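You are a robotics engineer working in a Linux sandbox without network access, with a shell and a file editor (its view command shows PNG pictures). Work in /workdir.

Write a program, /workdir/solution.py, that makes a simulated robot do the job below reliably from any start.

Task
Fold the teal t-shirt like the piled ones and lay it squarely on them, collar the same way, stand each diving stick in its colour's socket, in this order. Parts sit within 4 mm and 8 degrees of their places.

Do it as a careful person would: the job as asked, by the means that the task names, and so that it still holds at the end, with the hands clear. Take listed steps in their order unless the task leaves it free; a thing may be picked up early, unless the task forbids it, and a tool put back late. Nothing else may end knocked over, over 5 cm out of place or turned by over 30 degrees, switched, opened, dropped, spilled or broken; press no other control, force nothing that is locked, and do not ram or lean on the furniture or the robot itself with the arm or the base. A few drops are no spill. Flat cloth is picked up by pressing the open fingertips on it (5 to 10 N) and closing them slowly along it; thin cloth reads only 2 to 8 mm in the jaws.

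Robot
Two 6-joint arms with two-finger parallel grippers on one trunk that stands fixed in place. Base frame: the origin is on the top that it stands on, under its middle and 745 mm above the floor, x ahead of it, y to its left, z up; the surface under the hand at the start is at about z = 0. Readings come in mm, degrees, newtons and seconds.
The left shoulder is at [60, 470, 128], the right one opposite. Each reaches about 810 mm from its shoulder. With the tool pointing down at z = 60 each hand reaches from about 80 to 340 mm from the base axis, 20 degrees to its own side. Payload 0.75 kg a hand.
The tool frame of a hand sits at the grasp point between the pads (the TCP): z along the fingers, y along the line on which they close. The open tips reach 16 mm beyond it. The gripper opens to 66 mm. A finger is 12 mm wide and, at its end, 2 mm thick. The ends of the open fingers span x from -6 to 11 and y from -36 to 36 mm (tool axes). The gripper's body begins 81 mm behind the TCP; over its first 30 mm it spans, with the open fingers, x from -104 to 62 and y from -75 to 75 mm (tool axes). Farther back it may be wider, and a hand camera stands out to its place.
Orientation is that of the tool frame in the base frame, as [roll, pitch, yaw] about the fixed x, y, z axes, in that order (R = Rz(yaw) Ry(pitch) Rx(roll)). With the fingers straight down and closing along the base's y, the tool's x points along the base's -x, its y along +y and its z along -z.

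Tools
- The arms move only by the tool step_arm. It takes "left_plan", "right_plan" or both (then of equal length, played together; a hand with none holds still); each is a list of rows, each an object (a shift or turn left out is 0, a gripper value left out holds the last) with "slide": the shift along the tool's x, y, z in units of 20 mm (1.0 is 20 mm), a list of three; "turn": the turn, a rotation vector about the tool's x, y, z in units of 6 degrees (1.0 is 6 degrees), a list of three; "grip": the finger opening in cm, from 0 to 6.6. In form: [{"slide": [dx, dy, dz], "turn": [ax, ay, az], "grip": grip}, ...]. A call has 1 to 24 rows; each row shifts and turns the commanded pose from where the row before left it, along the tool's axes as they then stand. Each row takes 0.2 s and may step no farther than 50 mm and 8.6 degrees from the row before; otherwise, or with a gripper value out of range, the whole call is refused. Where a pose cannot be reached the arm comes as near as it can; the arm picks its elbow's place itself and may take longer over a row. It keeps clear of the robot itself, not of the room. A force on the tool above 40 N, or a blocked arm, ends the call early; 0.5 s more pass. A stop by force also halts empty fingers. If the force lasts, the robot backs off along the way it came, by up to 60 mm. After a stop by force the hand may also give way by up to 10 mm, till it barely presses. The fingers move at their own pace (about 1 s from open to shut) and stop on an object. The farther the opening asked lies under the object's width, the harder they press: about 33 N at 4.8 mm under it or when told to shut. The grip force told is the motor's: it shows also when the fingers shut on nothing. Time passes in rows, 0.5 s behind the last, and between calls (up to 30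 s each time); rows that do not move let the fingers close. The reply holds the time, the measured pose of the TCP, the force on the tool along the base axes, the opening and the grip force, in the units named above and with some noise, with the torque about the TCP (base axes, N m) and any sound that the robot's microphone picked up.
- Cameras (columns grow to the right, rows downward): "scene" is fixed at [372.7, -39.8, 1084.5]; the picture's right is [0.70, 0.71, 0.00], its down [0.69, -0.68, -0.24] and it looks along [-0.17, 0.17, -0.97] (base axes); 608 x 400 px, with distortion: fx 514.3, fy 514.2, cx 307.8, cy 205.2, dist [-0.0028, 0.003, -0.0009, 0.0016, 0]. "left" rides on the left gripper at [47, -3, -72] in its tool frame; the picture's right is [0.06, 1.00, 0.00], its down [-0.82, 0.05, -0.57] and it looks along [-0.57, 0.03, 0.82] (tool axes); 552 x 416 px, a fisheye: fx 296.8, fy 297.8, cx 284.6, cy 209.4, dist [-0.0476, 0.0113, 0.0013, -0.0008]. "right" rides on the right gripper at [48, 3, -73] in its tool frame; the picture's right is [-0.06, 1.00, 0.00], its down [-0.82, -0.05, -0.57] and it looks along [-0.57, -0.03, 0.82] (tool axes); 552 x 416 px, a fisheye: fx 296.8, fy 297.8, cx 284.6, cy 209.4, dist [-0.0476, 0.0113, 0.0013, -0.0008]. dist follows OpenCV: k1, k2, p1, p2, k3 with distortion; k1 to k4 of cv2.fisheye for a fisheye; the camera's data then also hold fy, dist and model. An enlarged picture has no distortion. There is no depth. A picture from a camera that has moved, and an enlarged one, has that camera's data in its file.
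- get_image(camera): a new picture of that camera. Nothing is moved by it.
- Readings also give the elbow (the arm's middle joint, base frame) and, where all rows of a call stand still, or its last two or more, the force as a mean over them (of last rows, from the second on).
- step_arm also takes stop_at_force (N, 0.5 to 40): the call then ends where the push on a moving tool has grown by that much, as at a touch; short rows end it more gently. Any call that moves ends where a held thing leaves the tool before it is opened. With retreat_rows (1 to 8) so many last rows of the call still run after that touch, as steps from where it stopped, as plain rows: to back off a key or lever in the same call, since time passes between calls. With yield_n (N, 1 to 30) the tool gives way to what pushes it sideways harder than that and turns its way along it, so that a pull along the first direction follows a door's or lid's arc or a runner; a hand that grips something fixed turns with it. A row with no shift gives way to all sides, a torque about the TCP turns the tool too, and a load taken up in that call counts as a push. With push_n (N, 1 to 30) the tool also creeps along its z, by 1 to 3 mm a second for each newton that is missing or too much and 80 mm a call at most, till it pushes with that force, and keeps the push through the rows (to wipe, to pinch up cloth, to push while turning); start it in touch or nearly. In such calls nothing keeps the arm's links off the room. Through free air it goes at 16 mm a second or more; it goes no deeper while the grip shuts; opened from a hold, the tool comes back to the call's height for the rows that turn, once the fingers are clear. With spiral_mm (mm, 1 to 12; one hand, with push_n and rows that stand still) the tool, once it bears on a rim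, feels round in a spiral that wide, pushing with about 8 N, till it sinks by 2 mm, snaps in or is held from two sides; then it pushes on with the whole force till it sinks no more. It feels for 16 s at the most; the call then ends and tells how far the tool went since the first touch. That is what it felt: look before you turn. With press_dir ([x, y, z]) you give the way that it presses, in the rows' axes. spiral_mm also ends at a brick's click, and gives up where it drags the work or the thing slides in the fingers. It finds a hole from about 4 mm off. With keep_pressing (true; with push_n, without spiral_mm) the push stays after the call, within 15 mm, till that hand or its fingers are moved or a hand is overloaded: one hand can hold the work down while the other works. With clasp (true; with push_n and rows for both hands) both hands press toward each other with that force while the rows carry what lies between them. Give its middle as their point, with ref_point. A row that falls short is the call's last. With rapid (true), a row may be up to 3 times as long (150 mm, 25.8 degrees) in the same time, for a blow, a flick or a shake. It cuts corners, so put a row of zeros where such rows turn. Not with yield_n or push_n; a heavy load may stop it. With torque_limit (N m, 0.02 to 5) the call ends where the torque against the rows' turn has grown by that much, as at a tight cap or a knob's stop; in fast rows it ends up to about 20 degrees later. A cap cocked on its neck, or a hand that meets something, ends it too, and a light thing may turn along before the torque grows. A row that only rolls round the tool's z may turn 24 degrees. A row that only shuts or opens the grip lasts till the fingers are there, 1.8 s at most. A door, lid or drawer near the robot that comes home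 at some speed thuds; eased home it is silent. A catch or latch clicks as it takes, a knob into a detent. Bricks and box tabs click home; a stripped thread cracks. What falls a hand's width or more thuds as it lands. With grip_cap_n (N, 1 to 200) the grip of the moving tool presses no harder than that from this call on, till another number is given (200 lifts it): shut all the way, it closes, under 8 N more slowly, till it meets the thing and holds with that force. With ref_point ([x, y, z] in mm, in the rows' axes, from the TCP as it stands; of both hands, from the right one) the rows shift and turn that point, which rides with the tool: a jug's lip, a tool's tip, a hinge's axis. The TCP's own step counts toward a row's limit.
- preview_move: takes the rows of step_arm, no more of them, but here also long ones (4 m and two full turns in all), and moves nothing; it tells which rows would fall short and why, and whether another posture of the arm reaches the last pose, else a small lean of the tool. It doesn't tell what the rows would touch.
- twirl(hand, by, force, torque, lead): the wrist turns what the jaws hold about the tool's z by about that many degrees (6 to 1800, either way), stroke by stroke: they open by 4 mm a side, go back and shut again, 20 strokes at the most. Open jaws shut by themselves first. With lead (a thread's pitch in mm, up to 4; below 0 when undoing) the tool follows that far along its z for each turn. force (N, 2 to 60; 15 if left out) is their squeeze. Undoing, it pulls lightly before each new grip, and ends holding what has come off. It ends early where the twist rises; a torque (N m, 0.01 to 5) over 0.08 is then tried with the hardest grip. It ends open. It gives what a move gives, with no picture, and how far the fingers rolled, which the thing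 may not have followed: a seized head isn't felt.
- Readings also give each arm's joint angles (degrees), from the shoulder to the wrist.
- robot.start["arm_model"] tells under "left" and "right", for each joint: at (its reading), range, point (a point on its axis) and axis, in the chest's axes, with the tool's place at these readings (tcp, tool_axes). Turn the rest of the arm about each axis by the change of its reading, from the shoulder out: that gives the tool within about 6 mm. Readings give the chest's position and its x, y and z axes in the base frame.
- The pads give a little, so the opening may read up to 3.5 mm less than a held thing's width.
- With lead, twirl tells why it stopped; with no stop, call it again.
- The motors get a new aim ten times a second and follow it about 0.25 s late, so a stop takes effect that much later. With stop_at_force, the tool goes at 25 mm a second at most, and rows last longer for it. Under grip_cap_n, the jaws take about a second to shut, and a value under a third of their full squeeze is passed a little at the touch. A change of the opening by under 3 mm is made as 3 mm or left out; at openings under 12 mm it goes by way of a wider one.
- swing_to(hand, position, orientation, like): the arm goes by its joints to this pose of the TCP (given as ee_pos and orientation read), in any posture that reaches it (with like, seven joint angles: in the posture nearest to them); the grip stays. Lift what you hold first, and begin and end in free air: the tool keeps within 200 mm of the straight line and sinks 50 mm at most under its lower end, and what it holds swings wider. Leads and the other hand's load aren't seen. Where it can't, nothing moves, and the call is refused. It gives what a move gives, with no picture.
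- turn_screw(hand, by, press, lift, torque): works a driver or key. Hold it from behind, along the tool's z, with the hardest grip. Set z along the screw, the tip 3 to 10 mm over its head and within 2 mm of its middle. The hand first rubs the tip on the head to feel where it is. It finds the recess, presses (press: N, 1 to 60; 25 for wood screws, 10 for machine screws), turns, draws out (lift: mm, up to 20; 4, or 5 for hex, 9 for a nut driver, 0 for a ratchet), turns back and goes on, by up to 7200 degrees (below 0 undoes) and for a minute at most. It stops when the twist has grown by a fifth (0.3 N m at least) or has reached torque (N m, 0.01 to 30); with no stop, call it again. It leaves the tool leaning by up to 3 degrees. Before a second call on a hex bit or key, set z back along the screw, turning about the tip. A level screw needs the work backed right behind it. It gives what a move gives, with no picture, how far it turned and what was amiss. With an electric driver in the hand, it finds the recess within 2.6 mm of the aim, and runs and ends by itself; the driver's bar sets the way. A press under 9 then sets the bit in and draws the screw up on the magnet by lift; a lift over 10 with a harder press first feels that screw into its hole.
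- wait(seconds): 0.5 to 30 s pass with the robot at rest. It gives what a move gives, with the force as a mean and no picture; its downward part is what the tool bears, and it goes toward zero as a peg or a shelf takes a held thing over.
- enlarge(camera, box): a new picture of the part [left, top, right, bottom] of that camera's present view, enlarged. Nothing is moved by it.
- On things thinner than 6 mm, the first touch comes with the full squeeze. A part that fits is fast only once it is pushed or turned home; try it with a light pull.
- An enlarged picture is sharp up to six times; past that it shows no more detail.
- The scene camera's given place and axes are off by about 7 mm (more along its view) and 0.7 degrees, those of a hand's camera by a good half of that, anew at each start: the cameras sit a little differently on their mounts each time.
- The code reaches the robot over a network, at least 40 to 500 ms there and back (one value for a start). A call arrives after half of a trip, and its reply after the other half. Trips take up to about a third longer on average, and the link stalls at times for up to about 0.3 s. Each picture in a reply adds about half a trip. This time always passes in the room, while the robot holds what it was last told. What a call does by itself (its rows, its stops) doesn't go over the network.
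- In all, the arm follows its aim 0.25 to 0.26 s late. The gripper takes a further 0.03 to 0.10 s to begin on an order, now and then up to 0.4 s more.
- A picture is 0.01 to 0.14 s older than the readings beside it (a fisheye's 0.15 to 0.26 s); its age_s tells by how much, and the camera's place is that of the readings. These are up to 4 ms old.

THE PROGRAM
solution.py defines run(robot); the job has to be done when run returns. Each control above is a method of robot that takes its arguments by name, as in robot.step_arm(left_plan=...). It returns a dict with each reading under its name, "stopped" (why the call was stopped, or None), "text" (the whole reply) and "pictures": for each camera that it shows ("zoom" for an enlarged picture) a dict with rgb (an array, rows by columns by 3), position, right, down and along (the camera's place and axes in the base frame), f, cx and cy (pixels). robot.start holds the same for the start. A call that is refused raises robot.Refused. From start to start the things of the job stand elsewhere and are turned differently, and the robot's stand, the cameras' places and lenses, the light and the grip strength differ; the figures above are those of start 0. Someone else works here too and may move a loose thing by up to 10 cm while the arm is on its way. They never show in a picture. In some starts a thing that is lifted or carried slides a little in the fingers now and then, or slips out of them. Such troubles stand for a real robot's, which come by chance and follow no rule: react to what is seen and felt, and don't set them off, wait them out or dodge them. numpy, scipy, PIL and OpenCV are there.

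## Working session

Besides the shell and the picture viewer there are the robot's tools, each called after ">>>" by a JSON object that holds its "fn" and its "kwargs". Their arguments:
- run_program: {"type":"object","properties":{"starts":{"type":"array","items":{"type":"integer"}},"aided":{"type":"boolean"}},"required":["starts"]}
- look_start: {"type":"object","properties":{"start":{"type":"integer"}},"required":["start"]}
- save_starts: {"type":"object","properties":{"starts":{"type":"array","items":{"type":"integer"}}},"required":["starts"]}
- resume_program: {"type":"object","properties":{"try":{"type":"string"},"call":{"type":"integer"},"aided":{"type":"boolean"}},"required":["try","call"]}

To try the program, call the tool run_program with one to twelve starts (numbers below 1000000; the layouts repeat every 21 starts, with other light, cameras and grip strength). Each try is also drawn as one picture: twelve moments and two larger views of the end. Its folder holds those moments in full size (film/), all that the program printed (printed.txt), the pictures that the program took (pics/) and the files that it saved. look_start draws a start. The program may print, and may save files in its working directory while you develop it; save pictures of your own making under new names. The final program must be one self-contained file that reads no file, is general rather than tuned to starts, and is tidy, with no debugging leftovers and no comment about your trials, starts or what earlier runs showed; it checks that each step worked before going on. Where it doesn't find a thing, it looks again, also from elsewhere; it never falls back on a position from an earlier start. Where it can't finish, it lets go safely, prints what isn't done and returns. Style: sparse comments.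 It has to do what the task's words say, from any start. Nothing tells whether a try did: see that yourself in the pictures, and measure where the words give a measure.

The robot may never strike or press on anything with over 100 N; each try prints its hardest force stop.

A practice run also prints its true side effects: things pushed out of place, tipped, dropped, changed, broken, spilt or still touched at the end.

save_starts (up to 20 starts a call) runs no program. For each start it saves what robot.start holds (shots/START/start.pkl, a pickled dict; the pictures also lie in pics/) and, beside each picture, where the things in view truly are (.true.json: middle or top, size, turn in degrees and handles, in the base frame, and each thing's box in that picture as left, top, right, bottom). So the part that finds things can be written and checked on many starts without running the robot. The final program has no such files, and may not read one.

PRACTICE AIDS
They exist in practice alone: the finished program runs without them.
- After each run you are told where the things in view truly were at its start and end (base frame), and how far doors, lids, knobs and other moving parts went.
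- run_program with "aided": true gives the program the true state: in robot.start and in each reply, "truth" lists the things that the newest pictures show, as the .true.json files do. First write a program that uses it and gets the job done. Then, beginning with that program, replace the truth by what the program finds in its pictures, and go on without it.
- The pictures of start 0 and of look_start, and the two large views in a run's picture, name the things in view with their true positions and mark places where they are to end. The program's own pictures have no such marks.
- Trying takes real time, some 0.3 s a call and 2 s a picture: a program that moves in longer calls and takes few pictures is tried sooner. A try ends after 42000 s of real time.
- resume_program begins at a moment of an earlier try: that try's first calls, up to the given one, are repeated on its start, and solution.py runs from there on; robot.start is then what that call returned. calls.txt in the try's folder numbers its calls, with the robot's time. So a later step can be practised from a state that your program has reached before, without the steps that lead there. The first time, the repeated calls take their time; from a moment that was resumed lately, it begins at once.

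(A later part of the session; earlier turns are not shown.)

```bash
cd /workdir/dev/src; cat a_core.py
```

```text
"""Fold the teal t-shirt onto the pile, then stand the diving sticks in their sockets.

Lengths are in mm, angles in degrees, places in the robot's base frame.
"""
import itertools

import cv2
import numpy as np
from scipy.ndimage import map_coordinates
from scipy.optimize import least_squares
from scipy.spatial.distance import cdist
from scipy.spatial.transform import Rotation
import os, pickle, time  #D


class Trouble(Exception):
    """A step that could not be carried out."""


# ---------------------------------------------------------------- geometry

def vec(*v):
    return np.array(v[0] if len(v) == 1 else v, float)


UP = vec(0, 0, 1)
TOOL = vec([[0, 0, 1], [0, 1, 0], [-1, 0, 0]])
TIP = 16.0
norm = np.linalg.norm


def unit(v):
    return vec(v) / (norm(v) + 1e-12)


def at(p, z):
    return vec(p[0], p[1], z)


def heading(v):
    return np.degrees(np.arctan2(v[1], v[0]))


def bearing(angle):
    return vec(np.cos(np.radians(angle)), np.sin(np.radians(angle)))


def left_of(v):
    return vec(-v[1], v[0])


def wrap(angle, period=360):
    return (angle + period / 2) % period - period / 2


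def spin(axis, angle):
    c, s = np.cos(np.radians(angle)), np.sin(np.radians(angle))
    if axis == "x":
        return np.array([[1, 0, 0], [0, c, -s], [0, s, c]])
    if axis == "y":
        return np.array([[c, 0, s], [0, 1, 0], [-s, 0, c]])
    return np.array([[c, -s, 0], [s, c, 0], [0, 0, 1]])


def turned(rotvec):
    return cv2.Rodrigues(np.radians(rotvec))[0]


def turn_between(a, b):
    """Rotation vector from frame a to frame b, in the axes of a."""
    return np.degrees(cv2.Rodrigues(a.T @ b)[0].ravel())


def aim(azimuth, dip, roll=0.0):
    """Tool frame pointing to an azimuth and below level; at roll 0 the camera is underneath."""
    return spin("z", azimuth) @ spin("y", dip) @ spin("x", roll) @ TOOL


def blend(a, b, t):
    return a[0] + (b[0] - a[0]) * t, a[1] @ turned(turn_between(a[1], b[1]) * t)


def along_path(poses, t):
    i = min(int(t * (len(poses) - 1)), len(poses) - 2)
    return blend(poses[i], poses[i + 1], t * (len(poses) - 1) - i)


def by_tips(tips, frame):
    return vec(tips) - frame[:, 2] * TIP, frame


def tips_of(pose):
    return pose[0] + pose[1][:, 2] * TIP


class Frame:
    """A place and a direction on the table; s runs along the direction and w to its left."""

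    def __init__(self, origin, angle):
        self.origin, self.angle = vec(origin[:2]), float(angle)
        self.axes = vec(bearing(angle), bearing(angle + 90))

    def place(self, s, w):
        return self.origin + vec(s, w) @ self.axes

    def places(self, points):
        return self.origin + vec(points) @ self.axes

    def local(self, points):
        return (vec(points)[..., :2] - self.origin) @ self.axes.T


# ---------------------------------------------------------------- arms

def clearance(pose, points, opening):
    """Least distance of the points from the gripper's body and fingers."""
    x, y, z = ((points - pose[0]) @ pose[1]).T
    y, back = np.abs(y), np.clip(-z + TIP, 0, 97) / 97
    body = np.maximum.reduce([-104 - x, x - 62, y - 75, z + 81, -260 - z])
    camera = np.maximum.reduce([np.abs(x - 47) - 18, y - 20, np.abs(z + 76) - 16])
    fingers = np.maximum.reduce([np.abs(x - 2) - 9 - 16 * back, y - opening / 2 - 3 - 40 * back,
                                 opening / 2 - 8 - y, z - TIP, -81 - z])
    return min(body.min(), camera.min(), fingers.min() + 8)


HULL = vec([(x, y, z) for z in (-81, -125) for x in (-104, -50, 5, 62) for y in (-75, -38, 0, 38, 75)
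            if x in (-104, 62) or abs(y) == 75]
           + [(x * i + 2, y * j, z) for x, y, z in ((10, 32, -20), (15, 50, -55), (50, 50, -200))
              for i in (1, -1) for j in (1, -1)] + [(65, 20, -64), (65, -20, -64)])


def hull_of(places, frames):
    return places[..., None, :] + HULL @ np.swapaxes(frames, -1, -2)


class Arm:
    """Kinematics of one arm. `error` holds its joint offsets and its camera's mounting error."""

    UPPER, FORE, HAND, BEND = 305.9, 300.0, 199.7, 11.3
    LOW = vec(-172, -101, 6, -172, -101, -172)
    HIGH = vec(172, 67, 174, 172, 122, 172)
    LEEWAY = sorted(itertools.product(range(-60, 61, 4), range(-80, 81, 10)), key=lambda o: abs(o[0]) + abs(o[1]))

    def __init__(self, name, start):
        self.name = name
        self.shoulder = vec(start["chest position"]) + start["arm_model"][name]["point"][1]
        self.mirror = np.diag([1.0, -1.0 if name == "left" else 1.0, 1.0])
        self.error = np.zeros(12)

    def forward(self, q):
        base, lean = spin("z", q[0]), np.radians(q[1] + self.BEND)
        fore = base @ spin("y", q[1] + q[2] - 90)
        frame = fore @ spin("x", q[3]) @ spin("y", q[4]) @ spin("x", q[5]) @ TOOL
        p = base @ vec(np.sin(lean), 0, np.cos(lean)) * self.UPPER
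        p += fore[:, 0] * self.FORE + frame[:, 2] * self.HAND
        return self.shoulder + self.mirror @ p, self.mirror @ frame @ self.mirror

    def solve(self, places, frames):
        """Joint angles of stacked poses with the wrist bent either way, and which of these are in range."""
        frames = self.mirror @ frames @ self.mirror
        x, y, z = ((places - self.shoulder) @ self.mirror - frames[..., 2] * self.HAND).T
        r, waist = np.hypot(x, y), np.arctan2(y, x)
        d = np.hypot(r, z)
        lean = np.arctan2(r, z) - np.arccos(np.clip(
            (self.UPPER ** 2 + d * d - self.FORE ** 2) / (2 * self.UPPER * d), -1, 1))
        rise = np.arctan2(z - self.UPPER * np.cos(lean), r - self.UPPER * np.sin(lean))
        cw, sw, cr, sr = np.cos(waist), np.sin(waist), np.cos(rise), np.sin(rise)
        fore = vec([[cw * cr, sw * cr, sr], [-sw, cw, 0 * r], [-cw * sr, -sw * sr, cr]]).transpose(2, 0, 1)
        m = (fore @ frames @ TOOL.T).transpose(1, 2, 0)
        lean -= np.radians(self.BEND)
        q = np.degrees([[waist, lean, np.pi / 2 - lean - rise, np.arctan2(s * m[1, 0], -s * m[2, 0]),
                         s * np.arccos(np.clip(m[0, 0], -1, 1)), np.arctan2(s * m[0, 1], s * m[0, 2])]
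                        for s in (1, -1)]).transpose(0, 2, 1)
        return q, ((q >= self.LOW) & (q <= self.HIGH)).all(2) & (110 < d) & (d < self.UPPER + self.FORE - 9) & (r > 60)

    def inverse(self, pose, near=np.zeros(6)):
        q, ok = self.solve(pose[0][None], pose[1][None])
        return min(q[ok], key=lambda q: np.abs(q - near)[3:] @ [2, 1, 1], default=None)

    def shifted(self, pose, q, offsets):
        """A pose that rides on the tool at joint angles q, once these are changed by offsets."""
        (p0, f0), (p1, f1) = self.forward(q), self.forward(q + offsets)
        return p1 + f1 @ f0.T @ (pose[0] - p0), f1 @ f0.T @ pose[1]

    def toward(self, p):
        return heading(vec(p[:2]) - self.shoulder[:2])

    def distance(self, p):
        return norm(vec(p[:2]) - self.shoulder[:2])

    def comfortable(self, places, frames):
        """Joint angles of stacked poses, and which of them leave some room at every joint."""
        q, ok = self.solve(places, frames)
        plain = np.abs(q[..., 3]).argmin(0), np.arange(len(places))
        q, ok = q[plain], ok[plain]
        _, _, elbow, roll, bend, twist = np.abs(q).T
        return q, ok & (elbow < 166) & (bend < 118) & (twist < 160) & ((bend > 18) | (roll < 8))

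    def room(self, places, frames):
        """How far the hand and the forearm keep from the mast, and the hand from the arm's own foot."""
        hull = hull_of(places, frames)
        mast = norm(hull[..., :2], axis=-1) - np.where(hull[..., 2] < 130, 48, 22)
        foot = norm(hull[..., :2] - self.shoulder[:2], axis=-1) - np.where(hull[..., 2] < 200, 62, 0)
        tips, body = ((places + frames[..., 2] * z - at(self.shoulder, 0))[..., None, :] for z in (TIP, -100))
        spare = np.minimum(norm(body[..., :2], axis=-1) - 170 - np.minimum(norm((tips - body)[..., :2], axis=-1) / 2, 27),
                           norm(tips[..., :2], axis=-1) - 145)
        low = 8 + 2 * spare + 3 * np.maximum(body[..., 2] - 155, 0)
        wrist = (places - frames[..., 2] * self.HAND - self.shoulder)[..., None, :2]
        forearm = norm(self.shoulder[:2] + wrist * np.linspace(0.6, 1, 11)[:, None], axis=-1) - 60
        return np.concatenate([mast, foot, low, forearm], -1).min(-1)

    def easy(self, pose, room=40):
        return self.comfortable(pose[0][None], pose[1][None])[1][0] and self.room(*pose) > room

    def reaches(self, pose):
        out = at(bearing(self.toward(pose[0])), 0)
        return self.inverse((pose[0] - out * 10, pose[1])) is not None and self.room(pose[0] + out * 10, pose[1]) > 0

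    def nearest(self, pose, near):
        """The pose itself or, out of reach, one that leans and shifts as little as it must; and its joints."""
        out = at(bearing(self.toward(pose[0])), 0)
        for lean, shift in self.LEEWAY:
            option = pose[0] + out * shift, turned(np.cross(UP, out) * lean) @ pose[1]
            q = self.inverse(option, near)
            if q is not None:
                return option, q
        raise Trouble(f"the {self.name} hand cannot reach {pose[0].round()}")

    def route(self, q, start, end):
        """Poses from start to end: straight where the joints and the mast allow it, else in a bow or by the joints."""
        steps = np.linspace(0, 1, int(4 + norm(end[0] - start[0]) / 20 + norm(turn_between(start[1], end[1])) / 5))[1:]
        places, frames = (vec(part) for part in zip(*(blend(start, end, t) for t in steps)))
        needed = min(30, self.room(*start) - 4, self.room(*end) - 4)
        for bow in (0, 50, 100, 150):
            bowed = places + np.outer(np.sin(steps * np.pi), (bow, 0, 0))
            if self.room(bowed, frames).min() < needed:
                continue
            now = q
            for i, (options, ok) in enumerate(zip(*(np.swapaxes(a, 0, 1) for a in self.solve(bowed, frames)))):
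                step = min(options[ok], key=lambda o: np.abs(o - now).max(), default=None)
                if step is not None and (np.abs(step - now).max() < 30 or max(abs(now[4]), abs(step[4])) < 12):
                    now = step
                elif i > 1:
                    break
            else:
                return list(zip(bowed, frames)), now
        goal = self.nearest(end, q)[1]
        return [self.forward(q + (goal - q) * t) for t in np.linspace(0, 1, 31)[1:]], goal


# ---------------------------------------------------------------- pictures

WOOD = vec(155, 125, 90)
COLOURS = {  # hue range, least saturation
    "pink": (315, 352, 0.33), "red": (354, 373, 0.55), "yellow": (38, 62, 0.60),
    "green": (85, 145, 0.33), "blue": (215, 245, 0.35), "purple": (255, 300, 0.35),
    "teal": (160, 208, 0.27),
}
FINGER = vec([3, 30, 19], [12, 30, 19], [12, 38, 19], [18, 80, -45], [-20, 85, -81], [-20, 33, -65], [-8, 30, 0])


class Grid:
    """A top view's raster: rows run along x, columns along y."""

    def __init__(self, low, high, step):
        self.low, self.step = vec(low[:2]), step
        self.xy = np.stack(np.meshgrid(np.arange(low[0], high[0], step), np.arange(low[1], high[1], step),
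                                       indexing="ij"), -1)
        self.shape = self.xy.shape[:2]

    def places(self, pixels):
        return self.low + vec(pixels).reshape(-1, 2)[:, ::-1] * self.step

    def pixels(self, places):
        return (((vec(places)[..., :2] - self.low) / self.step)[..., ::-1]).round().astype(np.int32)

    def fill(self, polygon):
        return cv2.fillPoly(np.zeros(self.shape, np.uint8), [self.pixels(polygon)], 1) > 0

    def disc(self, diameter):
        return cv2.getStructuringElement(cv2.MORPH_ELLIPSE, (int(diameter / self.step) | 1,) * 2)

    def outlines(self, mask):
        found = cv2.findContours(mask.astype(np.uint8), cv2.RETR_EXTERNAL, cv2.CHAIN_APPROX_NONE)[0]
        return [self.places(c) for c in sorted(found, key=cv2.contourArea, reverse=True)]


class View:
    """A hand camera's picture, with the fingers masked out."""

    def __init__(self, picture, arm, q, tool, opening=66):
        self.picture, self.arm, self.q = picture, arm, q
        self.given = vec(picture["position"]), np.column_stack([picture[k] for k in ("right", "down", "along")])
        self.clear = np.zeros(picture["rgb"].shape[:2], np.uint8)
        cv2.circle(self.clear, (round(picture["cx"]), round(picture["cy"])), round(picture["f"]), 1, -1)
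        self.clear[[0, -1]] = self.clear[:, [0, -1]] = 0
        edge = np.vstack([np.linspace(a, b, 8) for a, b in zip(FINGER, np.roll(FINGER, -1, 0))])
        edge[:, 1] -= (66 - opening) / 2
        for side in (1, -1):
            outline = self.pixels(tool[0] + (edge * [1, side, 1]) @ tool[1].T, self.given)
            cv2.fillPoly(self.clear, [outline.round().astype(np.int32)], 0)
        self.rgb = picture["rgb"].astype(np.float32)

    def pose(self, error=None):
        error = self.arm.error if error is None else error
        p, frame = self.arm.shifted(self.given, self.q, error[:6])
        return p + frame @ error[6:9], frame @ turned(error[9:])

    def pixels(self, points, pose=None):
        p, frame = pose or self.pose()
        x, y, z = ((vec(points).reshape(-1, 3) - p) @ frame).T
        r = np.hypot(x, y) + 1e-9
        angle = np.minimum(np.arctan2(r, z), 1.7)
        scale = angle * np.polyval([*self.picture["dist"][3::-1], 1], angle ** 2) / r
        return np.column_stack([x * scale * self.picture["f"] + self.picture["cx"],
                                y * scale * self.picture["fy"] + self.picture["cy"]])

    def sample(self, points):
        """The colours seen at a raster of places, and which of them are in sight."""
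        uv = self.pixels(points).astype(np.float32).reshape(*points.shape[:2], 2)
        return (cv2.remap(self.rgb, uv, None, cv2.INTER_LINEAR),
                cv2.remap(self.clear, uv, None, cv2.INTER_NEAREST) > 0)

    def top(self, grid, z):
        return self.sample(np.dstack([grid.xy, np.full(grid.shape, z)]))

    def balance(self, gain):
        """White-balance on the table's wood, or with the given gain where little of it shows."""
        rgb, seen = self.top(Grid((120, -700), (500, 600), 10), 0)
        hue, saturation, value = cv2.cvtColor(rgb, cv2.COLOR_RGB2HSV).transpose(2, 0, 1)
        wood = seen & (np.abs(hue - 32) < 12) & (np.abs(saturation - 0.42) < 0.2) & (value > 60) & (value < 250)
        if wood.sum() > 300:
            gain = WOOD / np.median(rgb[wood], 0)
        self.rgb = (self.rgb * gain).astype(np.float32)
        return gain


def coloured(rgb, name, strictness=1.0):
    hue, saturation, value = cv2.cvtColor(rgb, cv2.COLOR_RGB2HSV).transpose(2, 0, 1)
    low, high, least = COLOURS[name]
    return ((hue - low) % 360 < high - low) & (saturation > least * strictness) & (value > 22)


def tidy(mask, grid, specks, gaps):
    mask = cv2.morphologyEx(mask.astype(np.uint8), cv2.MORPH_OPEN, grid.disc(specks))
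    return cv2.morphologyEx(mask, cv2.MORPH_CLOSE, grid.disc(gaps)) > 0


def measure(outline):
    """Middle, long direction, length, width and area of an outline's convex hull."""
    hull = cv2.convexHull(outline.astype(np.float32))
    m = cv2.moments(hull)
    if m["m00"] < 1:
        return outline[0], vec(1, 0), 0.0, 0.0, 0.0
    along = bearing(heading((m["mu20"] - m["mu02"], 2 * m["mu11"])) / 2)
    return (vec(m["m10"], m["m01"]) / m["m00"], along, np.ptp(outline @ along),
            np.ptp(outline @ left_of(along)), m["m00"])


# ---------------------------------------------------------------- robot

class Rig:
    """Moves the hands and takes pictures. Poses are true ones, corrected by the arms' calibration."""

    def __init__(self, robot):
        self.robot, self.last = robot, robot.start
        self.arms = {name: Arm(name, robot.start) for name in ("left", "right")}
        self.gain = {name: np.ones(3) for name in self.arms}
        self.calls, self.t0, self.truth = 0, time.time(), {t['name']: t for t in robot.start.get('truth', [])}  #D

    def log(self, *a):  #D
        with open('log.txt', 'a') as f:  #D
            print(f'[{self.calls} t={self.last["t"]} r={time.time() - self.t0:.0f}]', *[np.round(x, 1).tolist() if isinstance(x, (np.ndarray, float)) else x for x in a], file=f)  #D

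    def state(self, tag, hands=('left', 'right')):  #D
        self.log(tag, *[f"{h[0]}:{tips_of(self.pose(h)).round().astype(int).tolist()} F{self.force(h).round().astype(int).tolist()} w{self.width(h)} g{self.last[h + '_grasp_force']}" for h in hands], (self.last['stopped'] or '')[:200])  #D

    def joints(self, hand):
        return np.delete(vec(self.last[hand + "_joint angles"]), 2)

    def read_pose(self, hand):
        roll, pitch, yaw = self.last[hand + "_orientation"]
        return vec(self.last[hand + "_ee_pos"]), spin("z", yaw) @ spin("y", pitch) @ spin("x", roll)

    def pose(self, hand):
        arm = self.arms[hand]
        return arm.shifted(self.read_pose(hand), self.joints(hand), arm.error[:6])

    def tips(self, hand):
        return tips_of(self.pose(hand))

    def width(self, hand):
        return self.last[hand + "_width"]

    def force(self, hand):
        return vec(self.last[hand + "_contact_force"])

    def step(self, plans, **options):
        """Play rows; tells whether they ran to their end."""
        for i in range(0, len(next(iter(plans.values()))), 24):
            self.last = self.robot.step_arm(**{h + "_plan": rows[i:i + 24] for h, rows in plans.items()}, **options)
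            self.calls += 1  #D
            self.truth.update({t['name']: t for t in self.last.get('truth', [])})  #D
            if self.last["stopped"]:
                self.state('STOP', plans)  #D
                return False
        return True

    def move(self, left=None, right=None, stride=47, rest=0, **options):
        """Take each hand through its waypoints (place, frame[, opening]); both keep in step."""
        ways = {h: w if isinstance(w, list) else [w] for h, w in (("left", left), ("right", right)) if w is not None}
        if not ways:
            return True
        for hand in ways:
            self.unlock(hand)
        start, tracks, openings, share = {h: self.read_pose(h) for h in ways}, {}, {}, np.linspace(0, 1, 25)[1:]
        for hand, points in ways.items():
            arm, q, track = self.arms[hand], self.joints(hand), [start[hand]]
            for point in points:
                end, goal = arm.nearest(point[:2], q)
                if norm(end[0] - point[0]) + norm(turn_between(end[1], point[1])) > 5: self.log('   nudged', hand, point[0], end[0], norm(turn_between(end[1], point[1])))  #D
                path, q = arm.route(q, track[-1], arm.shifted(end, goal, -arm.error[:6]))
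                track += [along_path(track[-1:] + path, t) for t in share]
            tracks[hand], openings[hand] = track, [point[2:] for point in points]
        cost = np.max([[max(norm(a[0] - b[0]) / stride, norm(turn_between(a[1], b[1])) / 8.0, 1e-5)
                        for a, b in zip(track, track[1:])] for track in tracks.values()], 0)
        spent = np.r_[0, np.cumsum(cost)]
        times = np.interp(np.linspace(0, spent[-1], int(spent[-1]) + 2)[1:], spent, np.linspace(0, 1, len(spent)))
        plans = {}
        for hand, track in tracks.items():
            poses = [start[hand]] + [along_path(track, t) for t in times]
            plans[hand] = [row(a[1].T @ (b[0] - a[0]), turn_between(a[1], b[1]),
                               *openings[hand][int(t * len(openings[hand]) - 1e-6)])
                           for a, b, t in zip(poses, poses[1:], times)] + [row()] * rest
        return self.step(plans, **options)

    def unlock(self, hand):
        """An elbow that has snapped straight only comes free in a move by the joints."""
        arm, q = self.arms[hand], self.joints(hand)
        if q[2] < arm.BEND - 3:
            self.log('UNLOCK', hand, q)  #D
            q[1:3] = q[1] - 35, 55
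            place, frame = arm.forward(q)
            self.last = self.robot.swing_to(hand=hand, position=place.tolist(), like=np.insert(q, 2, 0).tolist(),
                                            orientation=Rotation.from_matrix(frame).as_euler("xyz", True).tolist())

    def settle(self, tolerance, tries, **goals):
        """Make up for the joints' sag and friction."""
        for _ in range(tries):
            off = {h: goal[:2] for h, goal in goals.items() if norm(self.pose(h)[0] - goal[0]) > tolerance}
            if not off or not self.move(**off):
                break

    def grip(self, hands, opening, rows=3):
        return self.step({h: [row(opening=opening)] * rows for h in hands})

    def look(self, hand):
        r = self.robot.get_image(camera=hand)  #D
        self.calls += 1  #D
        self.truth.update({t['name']: t for t in r.get('truth', [])})  #D
        picture = r["pictures"][hand]  #D
        picture = self.robot.get_image(camera=hand)["pictures"][hand]  #F
        view = View(picture, self.arms[hand], self.joints(hand), self.read_pose(hand), self.width(hand))
        self.gain[hand] = view.balance(self.gain[hand])
        pickle.dump((picture, hand, self.joints(hand), self.read_pose(hand), self.arms[hand].error, self.gain[hand], self.truth, self.width(hand)), open(f'v{self.calls:03d}.pkl', 'wb'))  #D
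        return view


def row(slide=(0, 0, 0.02), turn=(0, 0, 0), opening=None):
    step = {"slide": [float(x) / 20 for x in slide], "turn": [float(x) / 6 for x in turn]}
    return step if opening is None else {**step, "grip": float(opening) / 10}


def viewing_pose(arm, target, distance, swing=0.0, slant=0.0, roll=0.0):
    """Tool pose that has the target in the part of the picture that the fingers leave free.

    The line of sight leans by slant from the vertical, away from the shoulder turned by swing.
    """
    azimuth = arm.toward(target) + swing
    sight = aim(azimuth, 90 - slant, roll)
    frame = sight @ spin("y", 15)
    return vec(target) - sight[:, 2] * distance - frame @ vec(47, 0, -72), frame
```

```bash
cd /workdir/runs; ls 016_start105/pics | grep -E "^1[4-7].*png" | tr '\n' ' '; echo; ls 016_start118/pics | grep -E "^1[6-9].*png" | tr '\n' ' '; echo; ls 016_start125/pics | grep -E "^1[4-8].*png"| tr '\n' ' '; echo;  ls 016_start119/pics | grep -E "^1[5-8].*png"| tr '\n' ' '; cat ../dev/tile.py
```

```text
141_right.png 143_right.png 145_right.png 154_right.png 163_right.png 165_right.png 168_right.png 170_left.png 
163_right.png 165_right.png 167_right.png 176_right.png 185_right.png 187_right.png 189_right.png 191_left.png 
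143_right.png 145_right.png 147_right.png 156_right.png 165_right.png 167_right.png 170_right.png 172_left.png 185_right.png 188_left.png 
158_right.png 167_right.png 169_right.png 171_right.png 173_left.png 185_right.png 188_left.png import cv2,sys,numpy as np
out=sys.argv[1]; cols=int(sys.argv[2]); fs=sys.argv[3:]
import os
W=int(os.environ.get('W',608))
ims=[]
for f in fs:
    im=cv2.imread(f); im=cv2.resize(im,(W,int(im.shape[0]*W/im.shape[1])),interpolation=cv2.INTER_AREA if im.shape[1]>W else cv2.INTER_CUBIC)
    cv2.putText(im,os.path.basename(f)[:-4],(3,14),0,0.5,(0,0,255),1); ims.append(im)
H=max(i.shape[0] for i in ims); ims=[np.pad(i,((0,H-i.shape[0]),(0,0),(0,0))) for i in ims]
while len(ims)%cols: ims.append(np.zeros_like(ims[0]))
cv2.imwrite(out,np.vstack([np.hstack(ims[i:i+cols]) for i in range(0,len(ims),cols)]))
```

```bash
cd /workdir/runs; ls 016_start105/pics | grep png | tr '\n' ' ' | cut -c1-1500; W=480 python ../dev/tile.py /tmp/a.png 4 016_start105/pics/{145_right,154_right,163_right,165_right}.png 016_start118/pics/{167_right,176_right,185_right,187_right}.png 016_start119/pics/{158_right,167_right,169_right,171_right}.png
```

```text
000_left.png 000_right.png 000_scene.png 003_left.png 006_left.png 008_left.png 011_left.png 013_left.png 016_left.png 018_left.png 021_left.png 023_left.png 028_right.png 031_right.png 033_right.png 035_right.png 038_right.png 040_right.png 044_left.png 047_left.png 049_left.png 053_right.png 055_right.png 058_right.png 068_right.png 071_right.png 073_right.png 076_left.png 090_right.png 092_right.png 094_right.png 097_right.png 099_left.png 115_right.png 118_right.png 120_right.png 122_right.png 124_right.png 133_right.png 141_right.png 143_right.png 145_right.png 154_right.png 163_right.png 165_right.png 168_right.png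 170_left.png 182_right.png 185_left.png 188_right.png 191_left.png 203_left.png 207_left.png 212_left.png 215_left.png 221_left.png 224_left.png 232_left.png 235_left.png 238_left.png 240_left.png 244_left.png 251_left.png 253_left.png 256_left.png 264_left.png 267_left.png 275_left.png 278_left.png 286_left.png 290_left.png 296_left.png 301_left.png 309_left.png 312_left.png 318_left.png 321_left.png 329_left.png 332_left.png 339_left.png 345_left.png 352_left.png 
```

View /tmp/a.png

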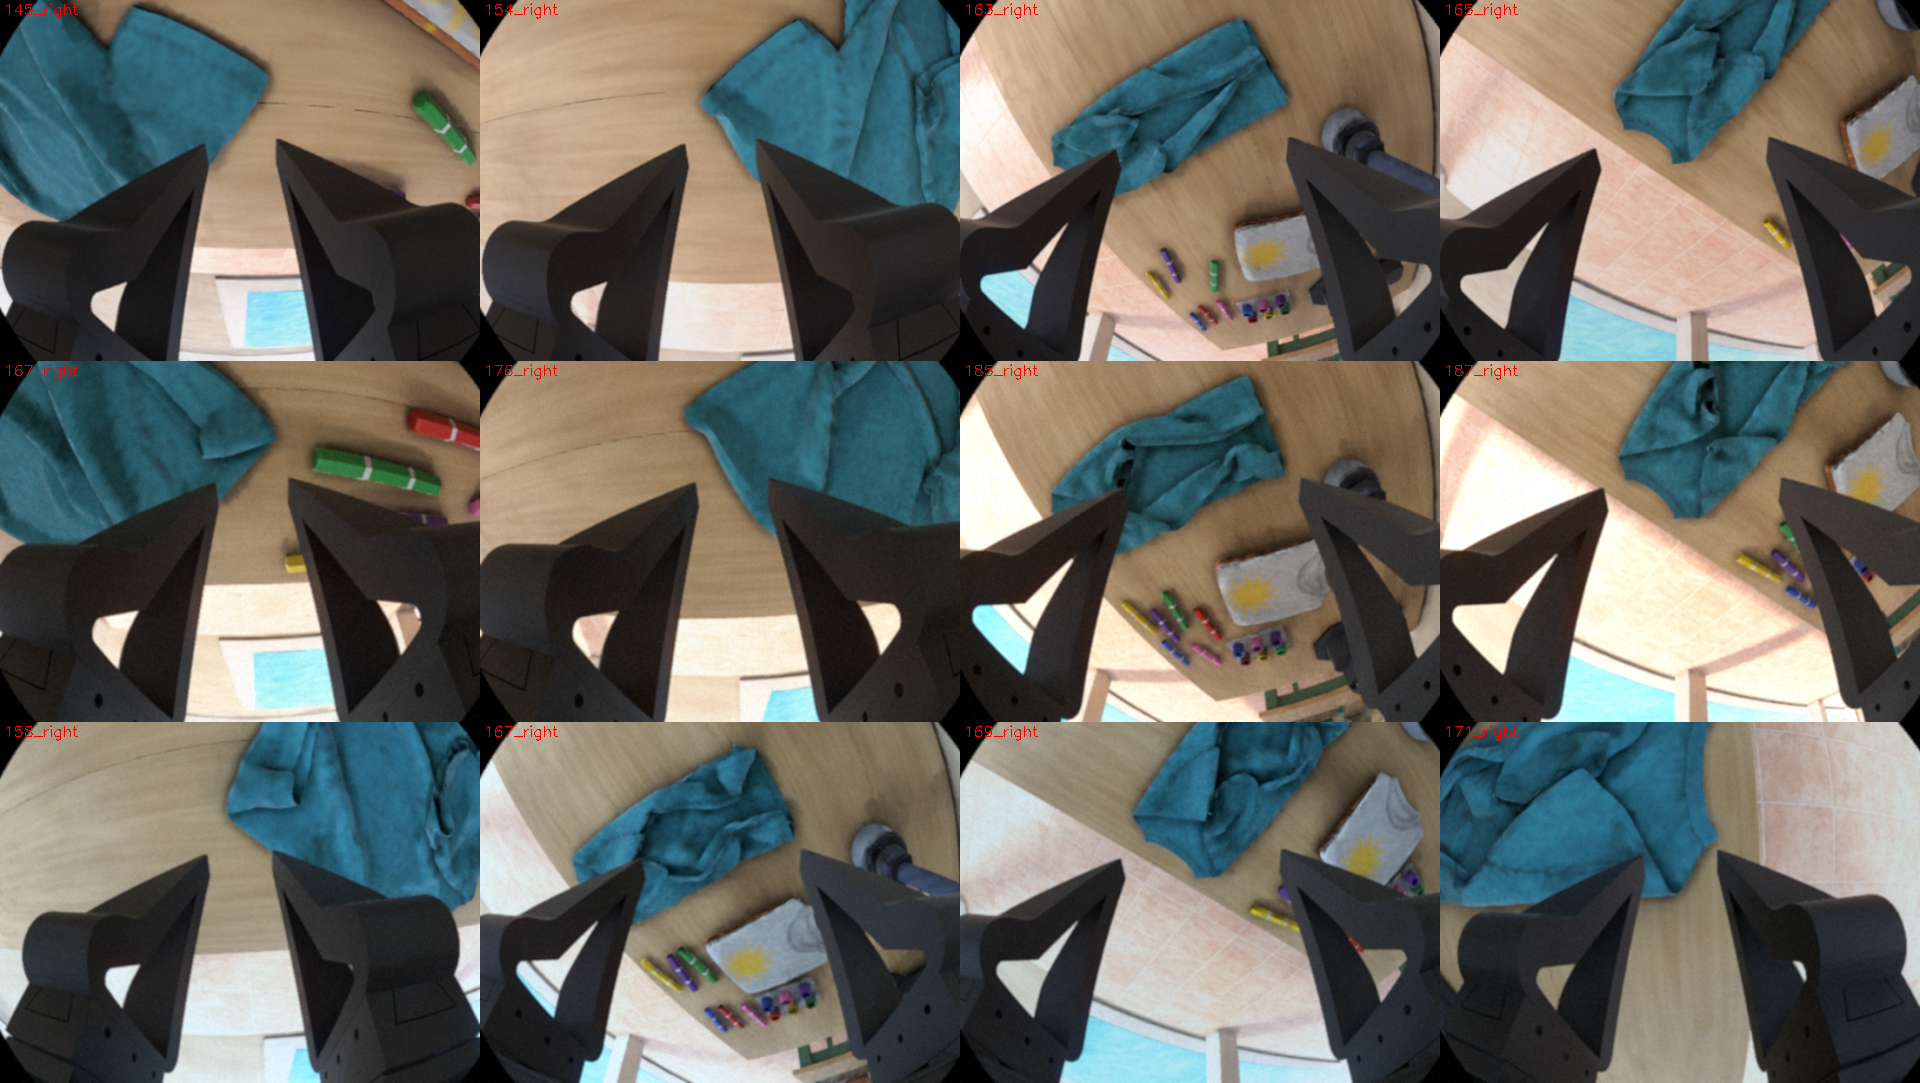

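```bash
cd /workdir/runs; cat ../dev/vt.py; for k in 105 118 125 119; do ls 016_start$k/v1[4-9]*.pkl | xargs -n1 basename | tr '\n' ' '; echo; done
```

```text
"""vt.py OUT COLS W files.pkl : tile raw views"""
import sys,pickle,cv2,numpy as np,os
def tile(ims,cols,W):
    ims=[cv2.resize(i,(W,int(i.shape[0]*W/i.shape[1])),interpolation=cv2.INTER_AREA if i.shape[1]>W else cv2.INTER_CUBIC) for i in ims]
    H=max(i.shape[0] for i in ims); ims=[np.pad(i,((0,H-i.shape[0]),(0,0),(0,0))) for i in ims]
    while len(ims)%cols: ims.append(np.zeros_like(ims[0]))
    return np.vstack([np.hstack(ims[i:i+cols]) for i in range(0,len(ims),cols)])
if __name__=='__main__':
    ims=[]
    for f in sys.argv[4:]:
        im=pickle.load(open(f,'rb'))[0]['rgb'][...,::-1].copy(); cv2.putText(im,'/'.join(f.split('/')[-2:])[:-4],(3,14),0,.55,(0,0,255),1); ims.append(im)
    cv2.imwrite(sys.argv[1],tile(ims,int(sys.argv[2]),int(sys.argv[3])))
v141.pkl v151.pkl v154.pkl v157.pkl v159.pkl v170.pkl v173.pkl v178.pkl v181.pkl v186.pkl v189.pkl v196.pkl v199.pkl 
v145.pkl v153.pkl v155.pkl v157.pkl v159.pkl v169.pkl v171.pkl v174.pkl v176.pkl v179.pkl v181.pkl v192.pkl v195.pkl v197.pkl 
v140.pkl v142.pkl v153.pkl v156.pkl v158.pkl v161.pkl v163.pkl v175.pkl v178.pkl v183.pkl v187.pkl v193.pkl v198.pkl 
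v141.pkl v143.pkl v145.pkl v155.pkl v158.pkl v160.pkl v163.pkl v165.pkl v178.pkl v181.pkl v183.pkl v188.pkl v191.pkl v197.pkl 
```

```bash
cd /workdir/runs; python ../dev/vt.py /tmp/a.png 5 384 016_start105/v{151,157,159,170,178}.pkl 016_start118/v{169,179,181,192,195}.pkl 016_start125/v{153,161,163,175,178}.pkl 016_start119/v{155,163,165,178,181}.pkl
```

```text
(no output)
```

View /tmp/a.png

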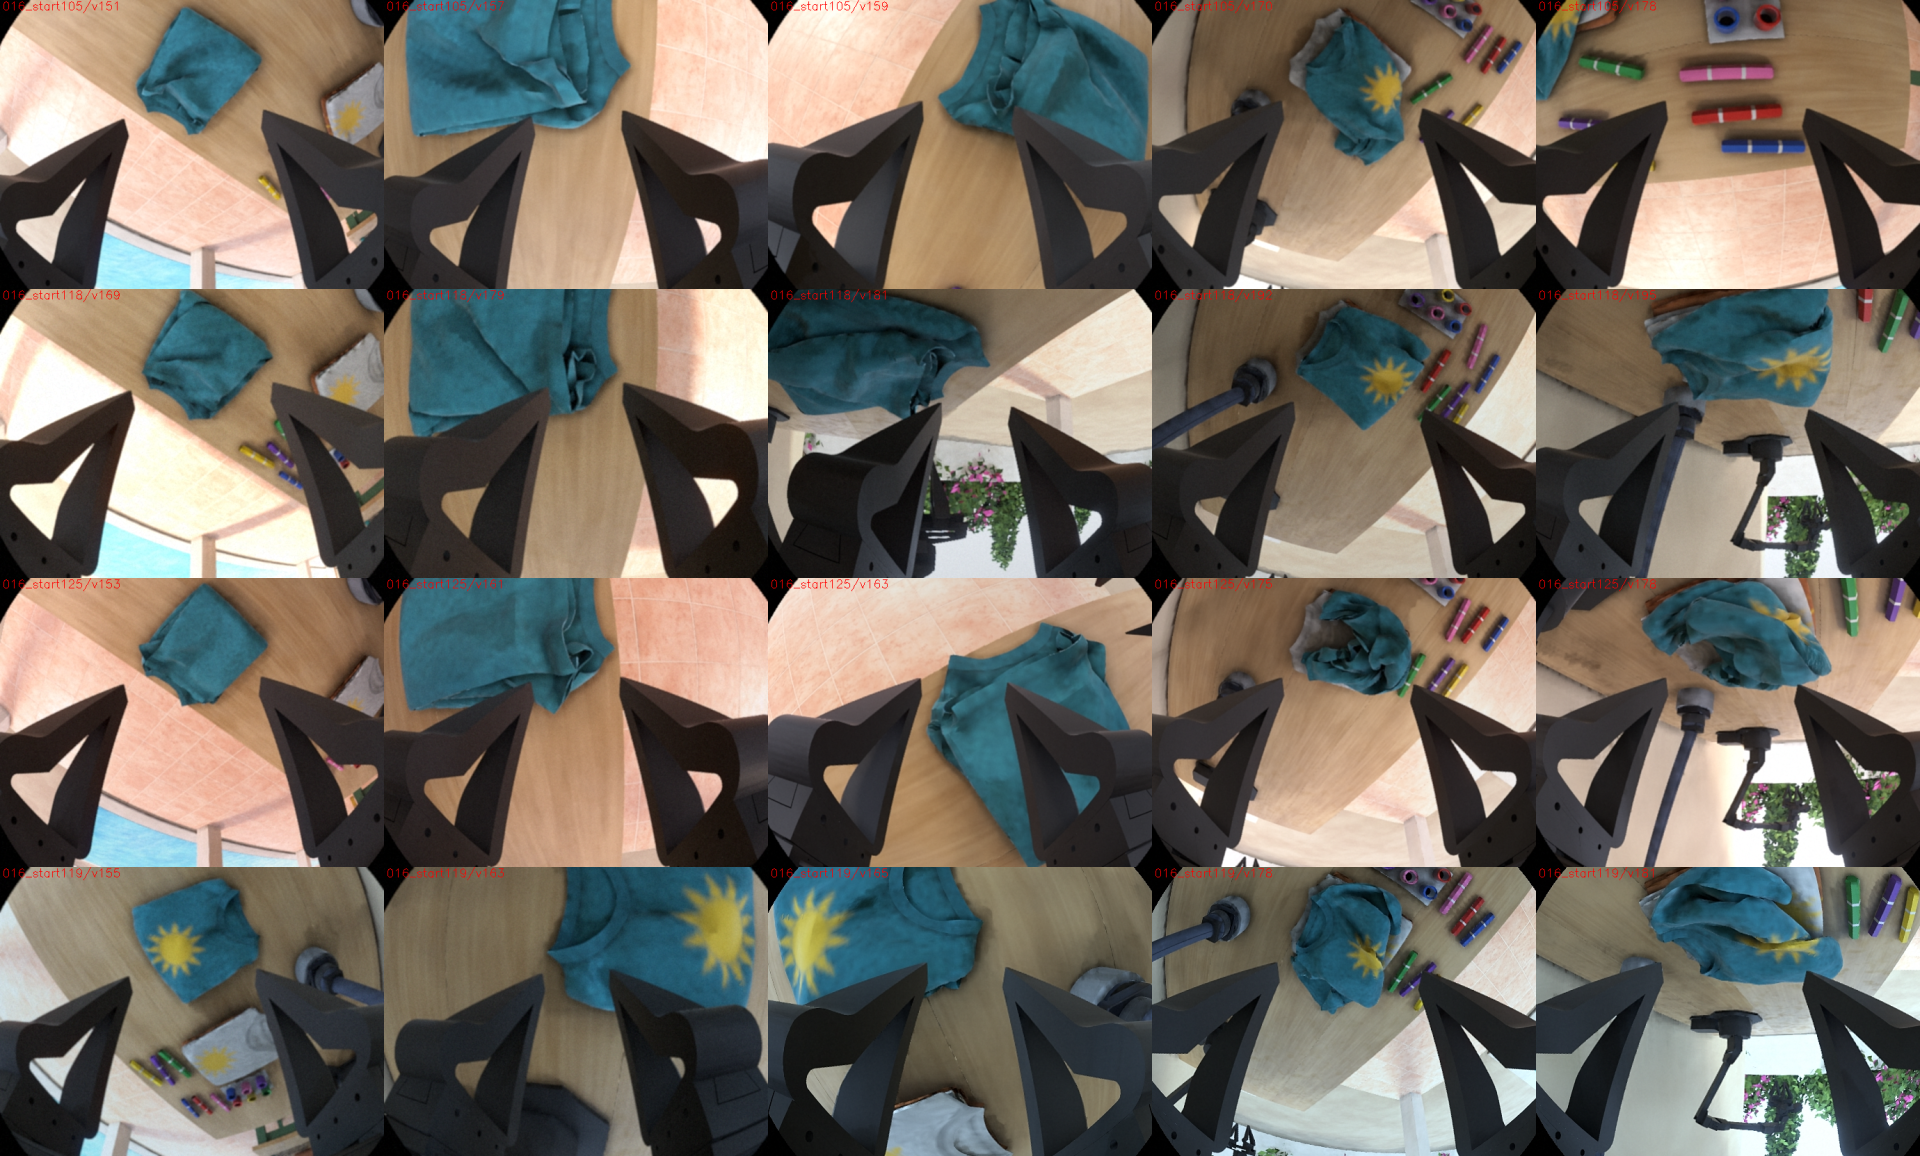

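```bash
cd /workdir/runs; cat ../dev/seq.py; grep -h -E "RESULT|TRANSFER" 015_start*/log.txt | cut -c1-170; for k in 84 87 88 89 91 94 95 96 97 98 101 104; do awk '/TRANSFER/{f=1} f' 015_start$k/log.txt | grep -E "carried" | head -1 | cut -c1-150; done
```

```text
"""seq.py OUT RUN W N from_tag starts.. : per start one row with the N shirt surveys from the one just before the first from_tag on"""
import sys,re; sys.path.insert(0,'/workdir/dev')
from sv import *
out,run,W,N,tag=sys.argv[1:6]; ims=[]; R=int(os.environ.get('R',290))
for k in sys.argv[6:]:
    d=f'/workdir/runs/{run}_start{k}'; L=open(d+'/log.txt').read().split('\n'); fs=[]; on=False
    for i,l in enumerate(L):
        if '] survey' in l and '] pile' not in L[i+1]:
            f=f'{d}/s{int(l[1:].split()[0]):03d}.pkl'; fs=fs+[f] if on else [f]
        if re.search(tag,l): on=True
    fs=fs[:int(N)] if on else []
    ims+=[draw(f,R=R) for f in fs]+[np.zeros((2*R,2*R,3),np.uint8)]*(int(N)-len(fs))
cv2.imwrite(out,tile(ims,int(N),int(W)))
[163 t=269.3 r=2846] TRANSFER size 242.6 203.1 angle 1.0 bias [0.0, 0.0]
[181 t=306.4 r=3534] RESULT size [236.2, 218.4] overhang far,left,near,right [-3.7, 20.8, 10.0, 13.6] angle 2.5 collar [-9.3, 34.4] 3.2558944 face True
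[175 t=338.4 r=3584] TRANSFER size 239.0 204.2 angle 2.0 bias [0.0, 0.0]
[196 t=390.0 r=4331] RESULT size [232.1, 222.1] overhang far,left,near,right [-16.8, 21.7, 25.4, 16.5] angle 3.0 collar [-2.6, -14.1] 3.0887818 face True
[163 t=296.6 r=3076] TRANSFER size 241.3 197.6 angle 5.0 bias [0.0, 0.0]
[182 t=333.3 r=3846] RESULT size [231.9, 284.0] overhang far,left,near,right [-8.2, 77.2, 17.3, 2.3] angle 6.5 collar None 4.2617545 face True
[319 t=589.4 r=6378] TRANSFER size 249.2 197.3 angle -6.0 bias [0.0, 0.0]
[340 t=630.7 r=6859] RESULT size [236.5, 271.2] overhang far,left,near,right [-3.6, 40.7, 31.2, 39.9] angle -11.0 collar [-9.6, -33.8] 3.3278525 face True
[163 t=330.4 r=3420] TRANSFER size 231.7 201.3 angle -3.0 bias [0.0, 0.0]
[182 t=370.7 r=4114] RESULT size [227.2, 223.9] overhang far,left,near,right [-18.0, 21.5, 18.6, 23.8] angle -7.5 collar [-4.0, 19.7] 2.8850548 face True
[158 t=328.1 r=3345] TRANSFER size 238.5 209.3 angle 8.0 bias [0.0, 0.0]
[176 t=374.2 r=4188] RESULT size [235.8, 222.3] overhang far,left,near,right [-17.5, 29.9, 24.3, 3.4] angle 0.0 collar [-4.6, 22.8] 2.6073895 face True
[178 t=298.0 r=3430] TRANSFER size 241.6 221.7 angle -4.0 bias [0.0, 0.0]
[197 t=332.0 r=4108] RESULT size [226.4, 243.8] overhang far,left,near,right [-18.1, 40.3, 24.7, 29.3] angle -9.0 collar [-2.8, 20.5] 3.3670738 face True
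[170 t=320.4 r=3411] TRANSFER size 244.3 201.8 angle 6.0 bias [0.0, 0.0]
[189 t=359.8 r=4224] RESULT size [237.1, 205.1] overhang far,left,near,right [-3.0, 12.1, 8.8, 6.5] angle -2.0 collar [-9.9, 3.0] 2.20369 face True
[159 t=324.3 r=3184] TRANSFER size 242.8 207.1 angle 3.0 bias [0.0, 0.0]
[178 t=370.5 r=4029] RESULT size [229.7, 230.9] overhang far,left,near,right [-6.8, 24.3, 7.5, 17.6] angle 0.0 collar [-10.3, 7.0] 3.34237 face True
[275 t=483.8 r=5132] TRANSFER size 246.8 198.0 angle 5.0 bias [0.0, 0.0]
[294 t=522.2 r=5697] RESULT size [254.0, 237.1] overhang far,left,near,right [-9.6, 38.7, 29.7, 21.8] angle -8.0 collar [-5.7, -10.3] 2.6595197 face True
[184 t=365.8 r=4107] carried l:[78, 308, 288] F[-1, -2, 3] w7.2 g11.3 r:[41, 130, 291] F[-1, 1, 4] w3.2 g20.1 
[172 t=317.4 r=3575] carried l:[79, 171, 294] F[1, -6, 1] w2.2 g32.1 r:[95, -6, 289] F[-5, -15, -9] w6.1 g14.3 
[328 t=611.3 r=6669] carried l:[79, 194, 306] F[2, -8, 5] w3.8 g28.9 r:[87, 5, 283] F[1, 3, 2] w2.3 g4.3 
[172 t=352.6 r=3867] carried l:[73, 124, 289] F[0, -10, 6] w3.6 g33.1 r:[145, -48, 268] F[4, 21, 11] w2.7 g33.1 
[167 t=353.7 r=3909] carried l:[139, 183, 279] F[3, -9, 6] w7.6 g24.5 r:[122, 0, 280] F[0, 4, 5] w7.0 g10.2 
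[187 t=316.9 r=3870] carried l:[98, -21, 284] F[3, -14, 6] w7.2 g12.9 r:[158, -198, 279] F[2, 8, 4] w3.2 g32.5 
[179 t=342.1 r=3941] carried l:[93, 147, 281] F[2, 6, -8] w7.2 g20.8 r:[193, 7, 277] F[3, 21, 9] w6.6 g24.8 
[168 t=349.1 r=3712] carried l:[91, 251, 290] F[2, -4, 7] w5.0 g29.1 r:[58, 68, 275] F[5, 18, 4] w6.8 g21.9 
[284 t=506.0 r=5516] carried l:[128, 176, 297] F[2, -8, 6] w3.8 g5.5 r:[136, 6, 285] F[3, 14, 7] w3.2 g29.2 
[172 t=290.5 r=3299] carried l:[58, 318, 289] F[2, -1, 2] w7.0 g16.3 r:[84, 132, 286] F[-4, -19, -11] w5.8 g6.7 
```

```bash
cd /workdir/dev; R=170 python seq.py /tmp/a0.png 015 240 2 'TRANSFER' 84 87 88 89 91; R=170 python seq.py /tmp/a1.png 015 240 2 'TRANSFER' 94 95 96 97 98;  R=170 python seq.py /tmp/a2.png 015 240 2 'TRANSFER' 101 104 101 104 101; python -c "
import cv2,numpy as np
a=[cv2.imread(f'/tmp/a{i}.png') for i in range(3)]
cv2.imwrite('/tmp/a.png',np.hstack(a))"
```

```text
(no output)
```

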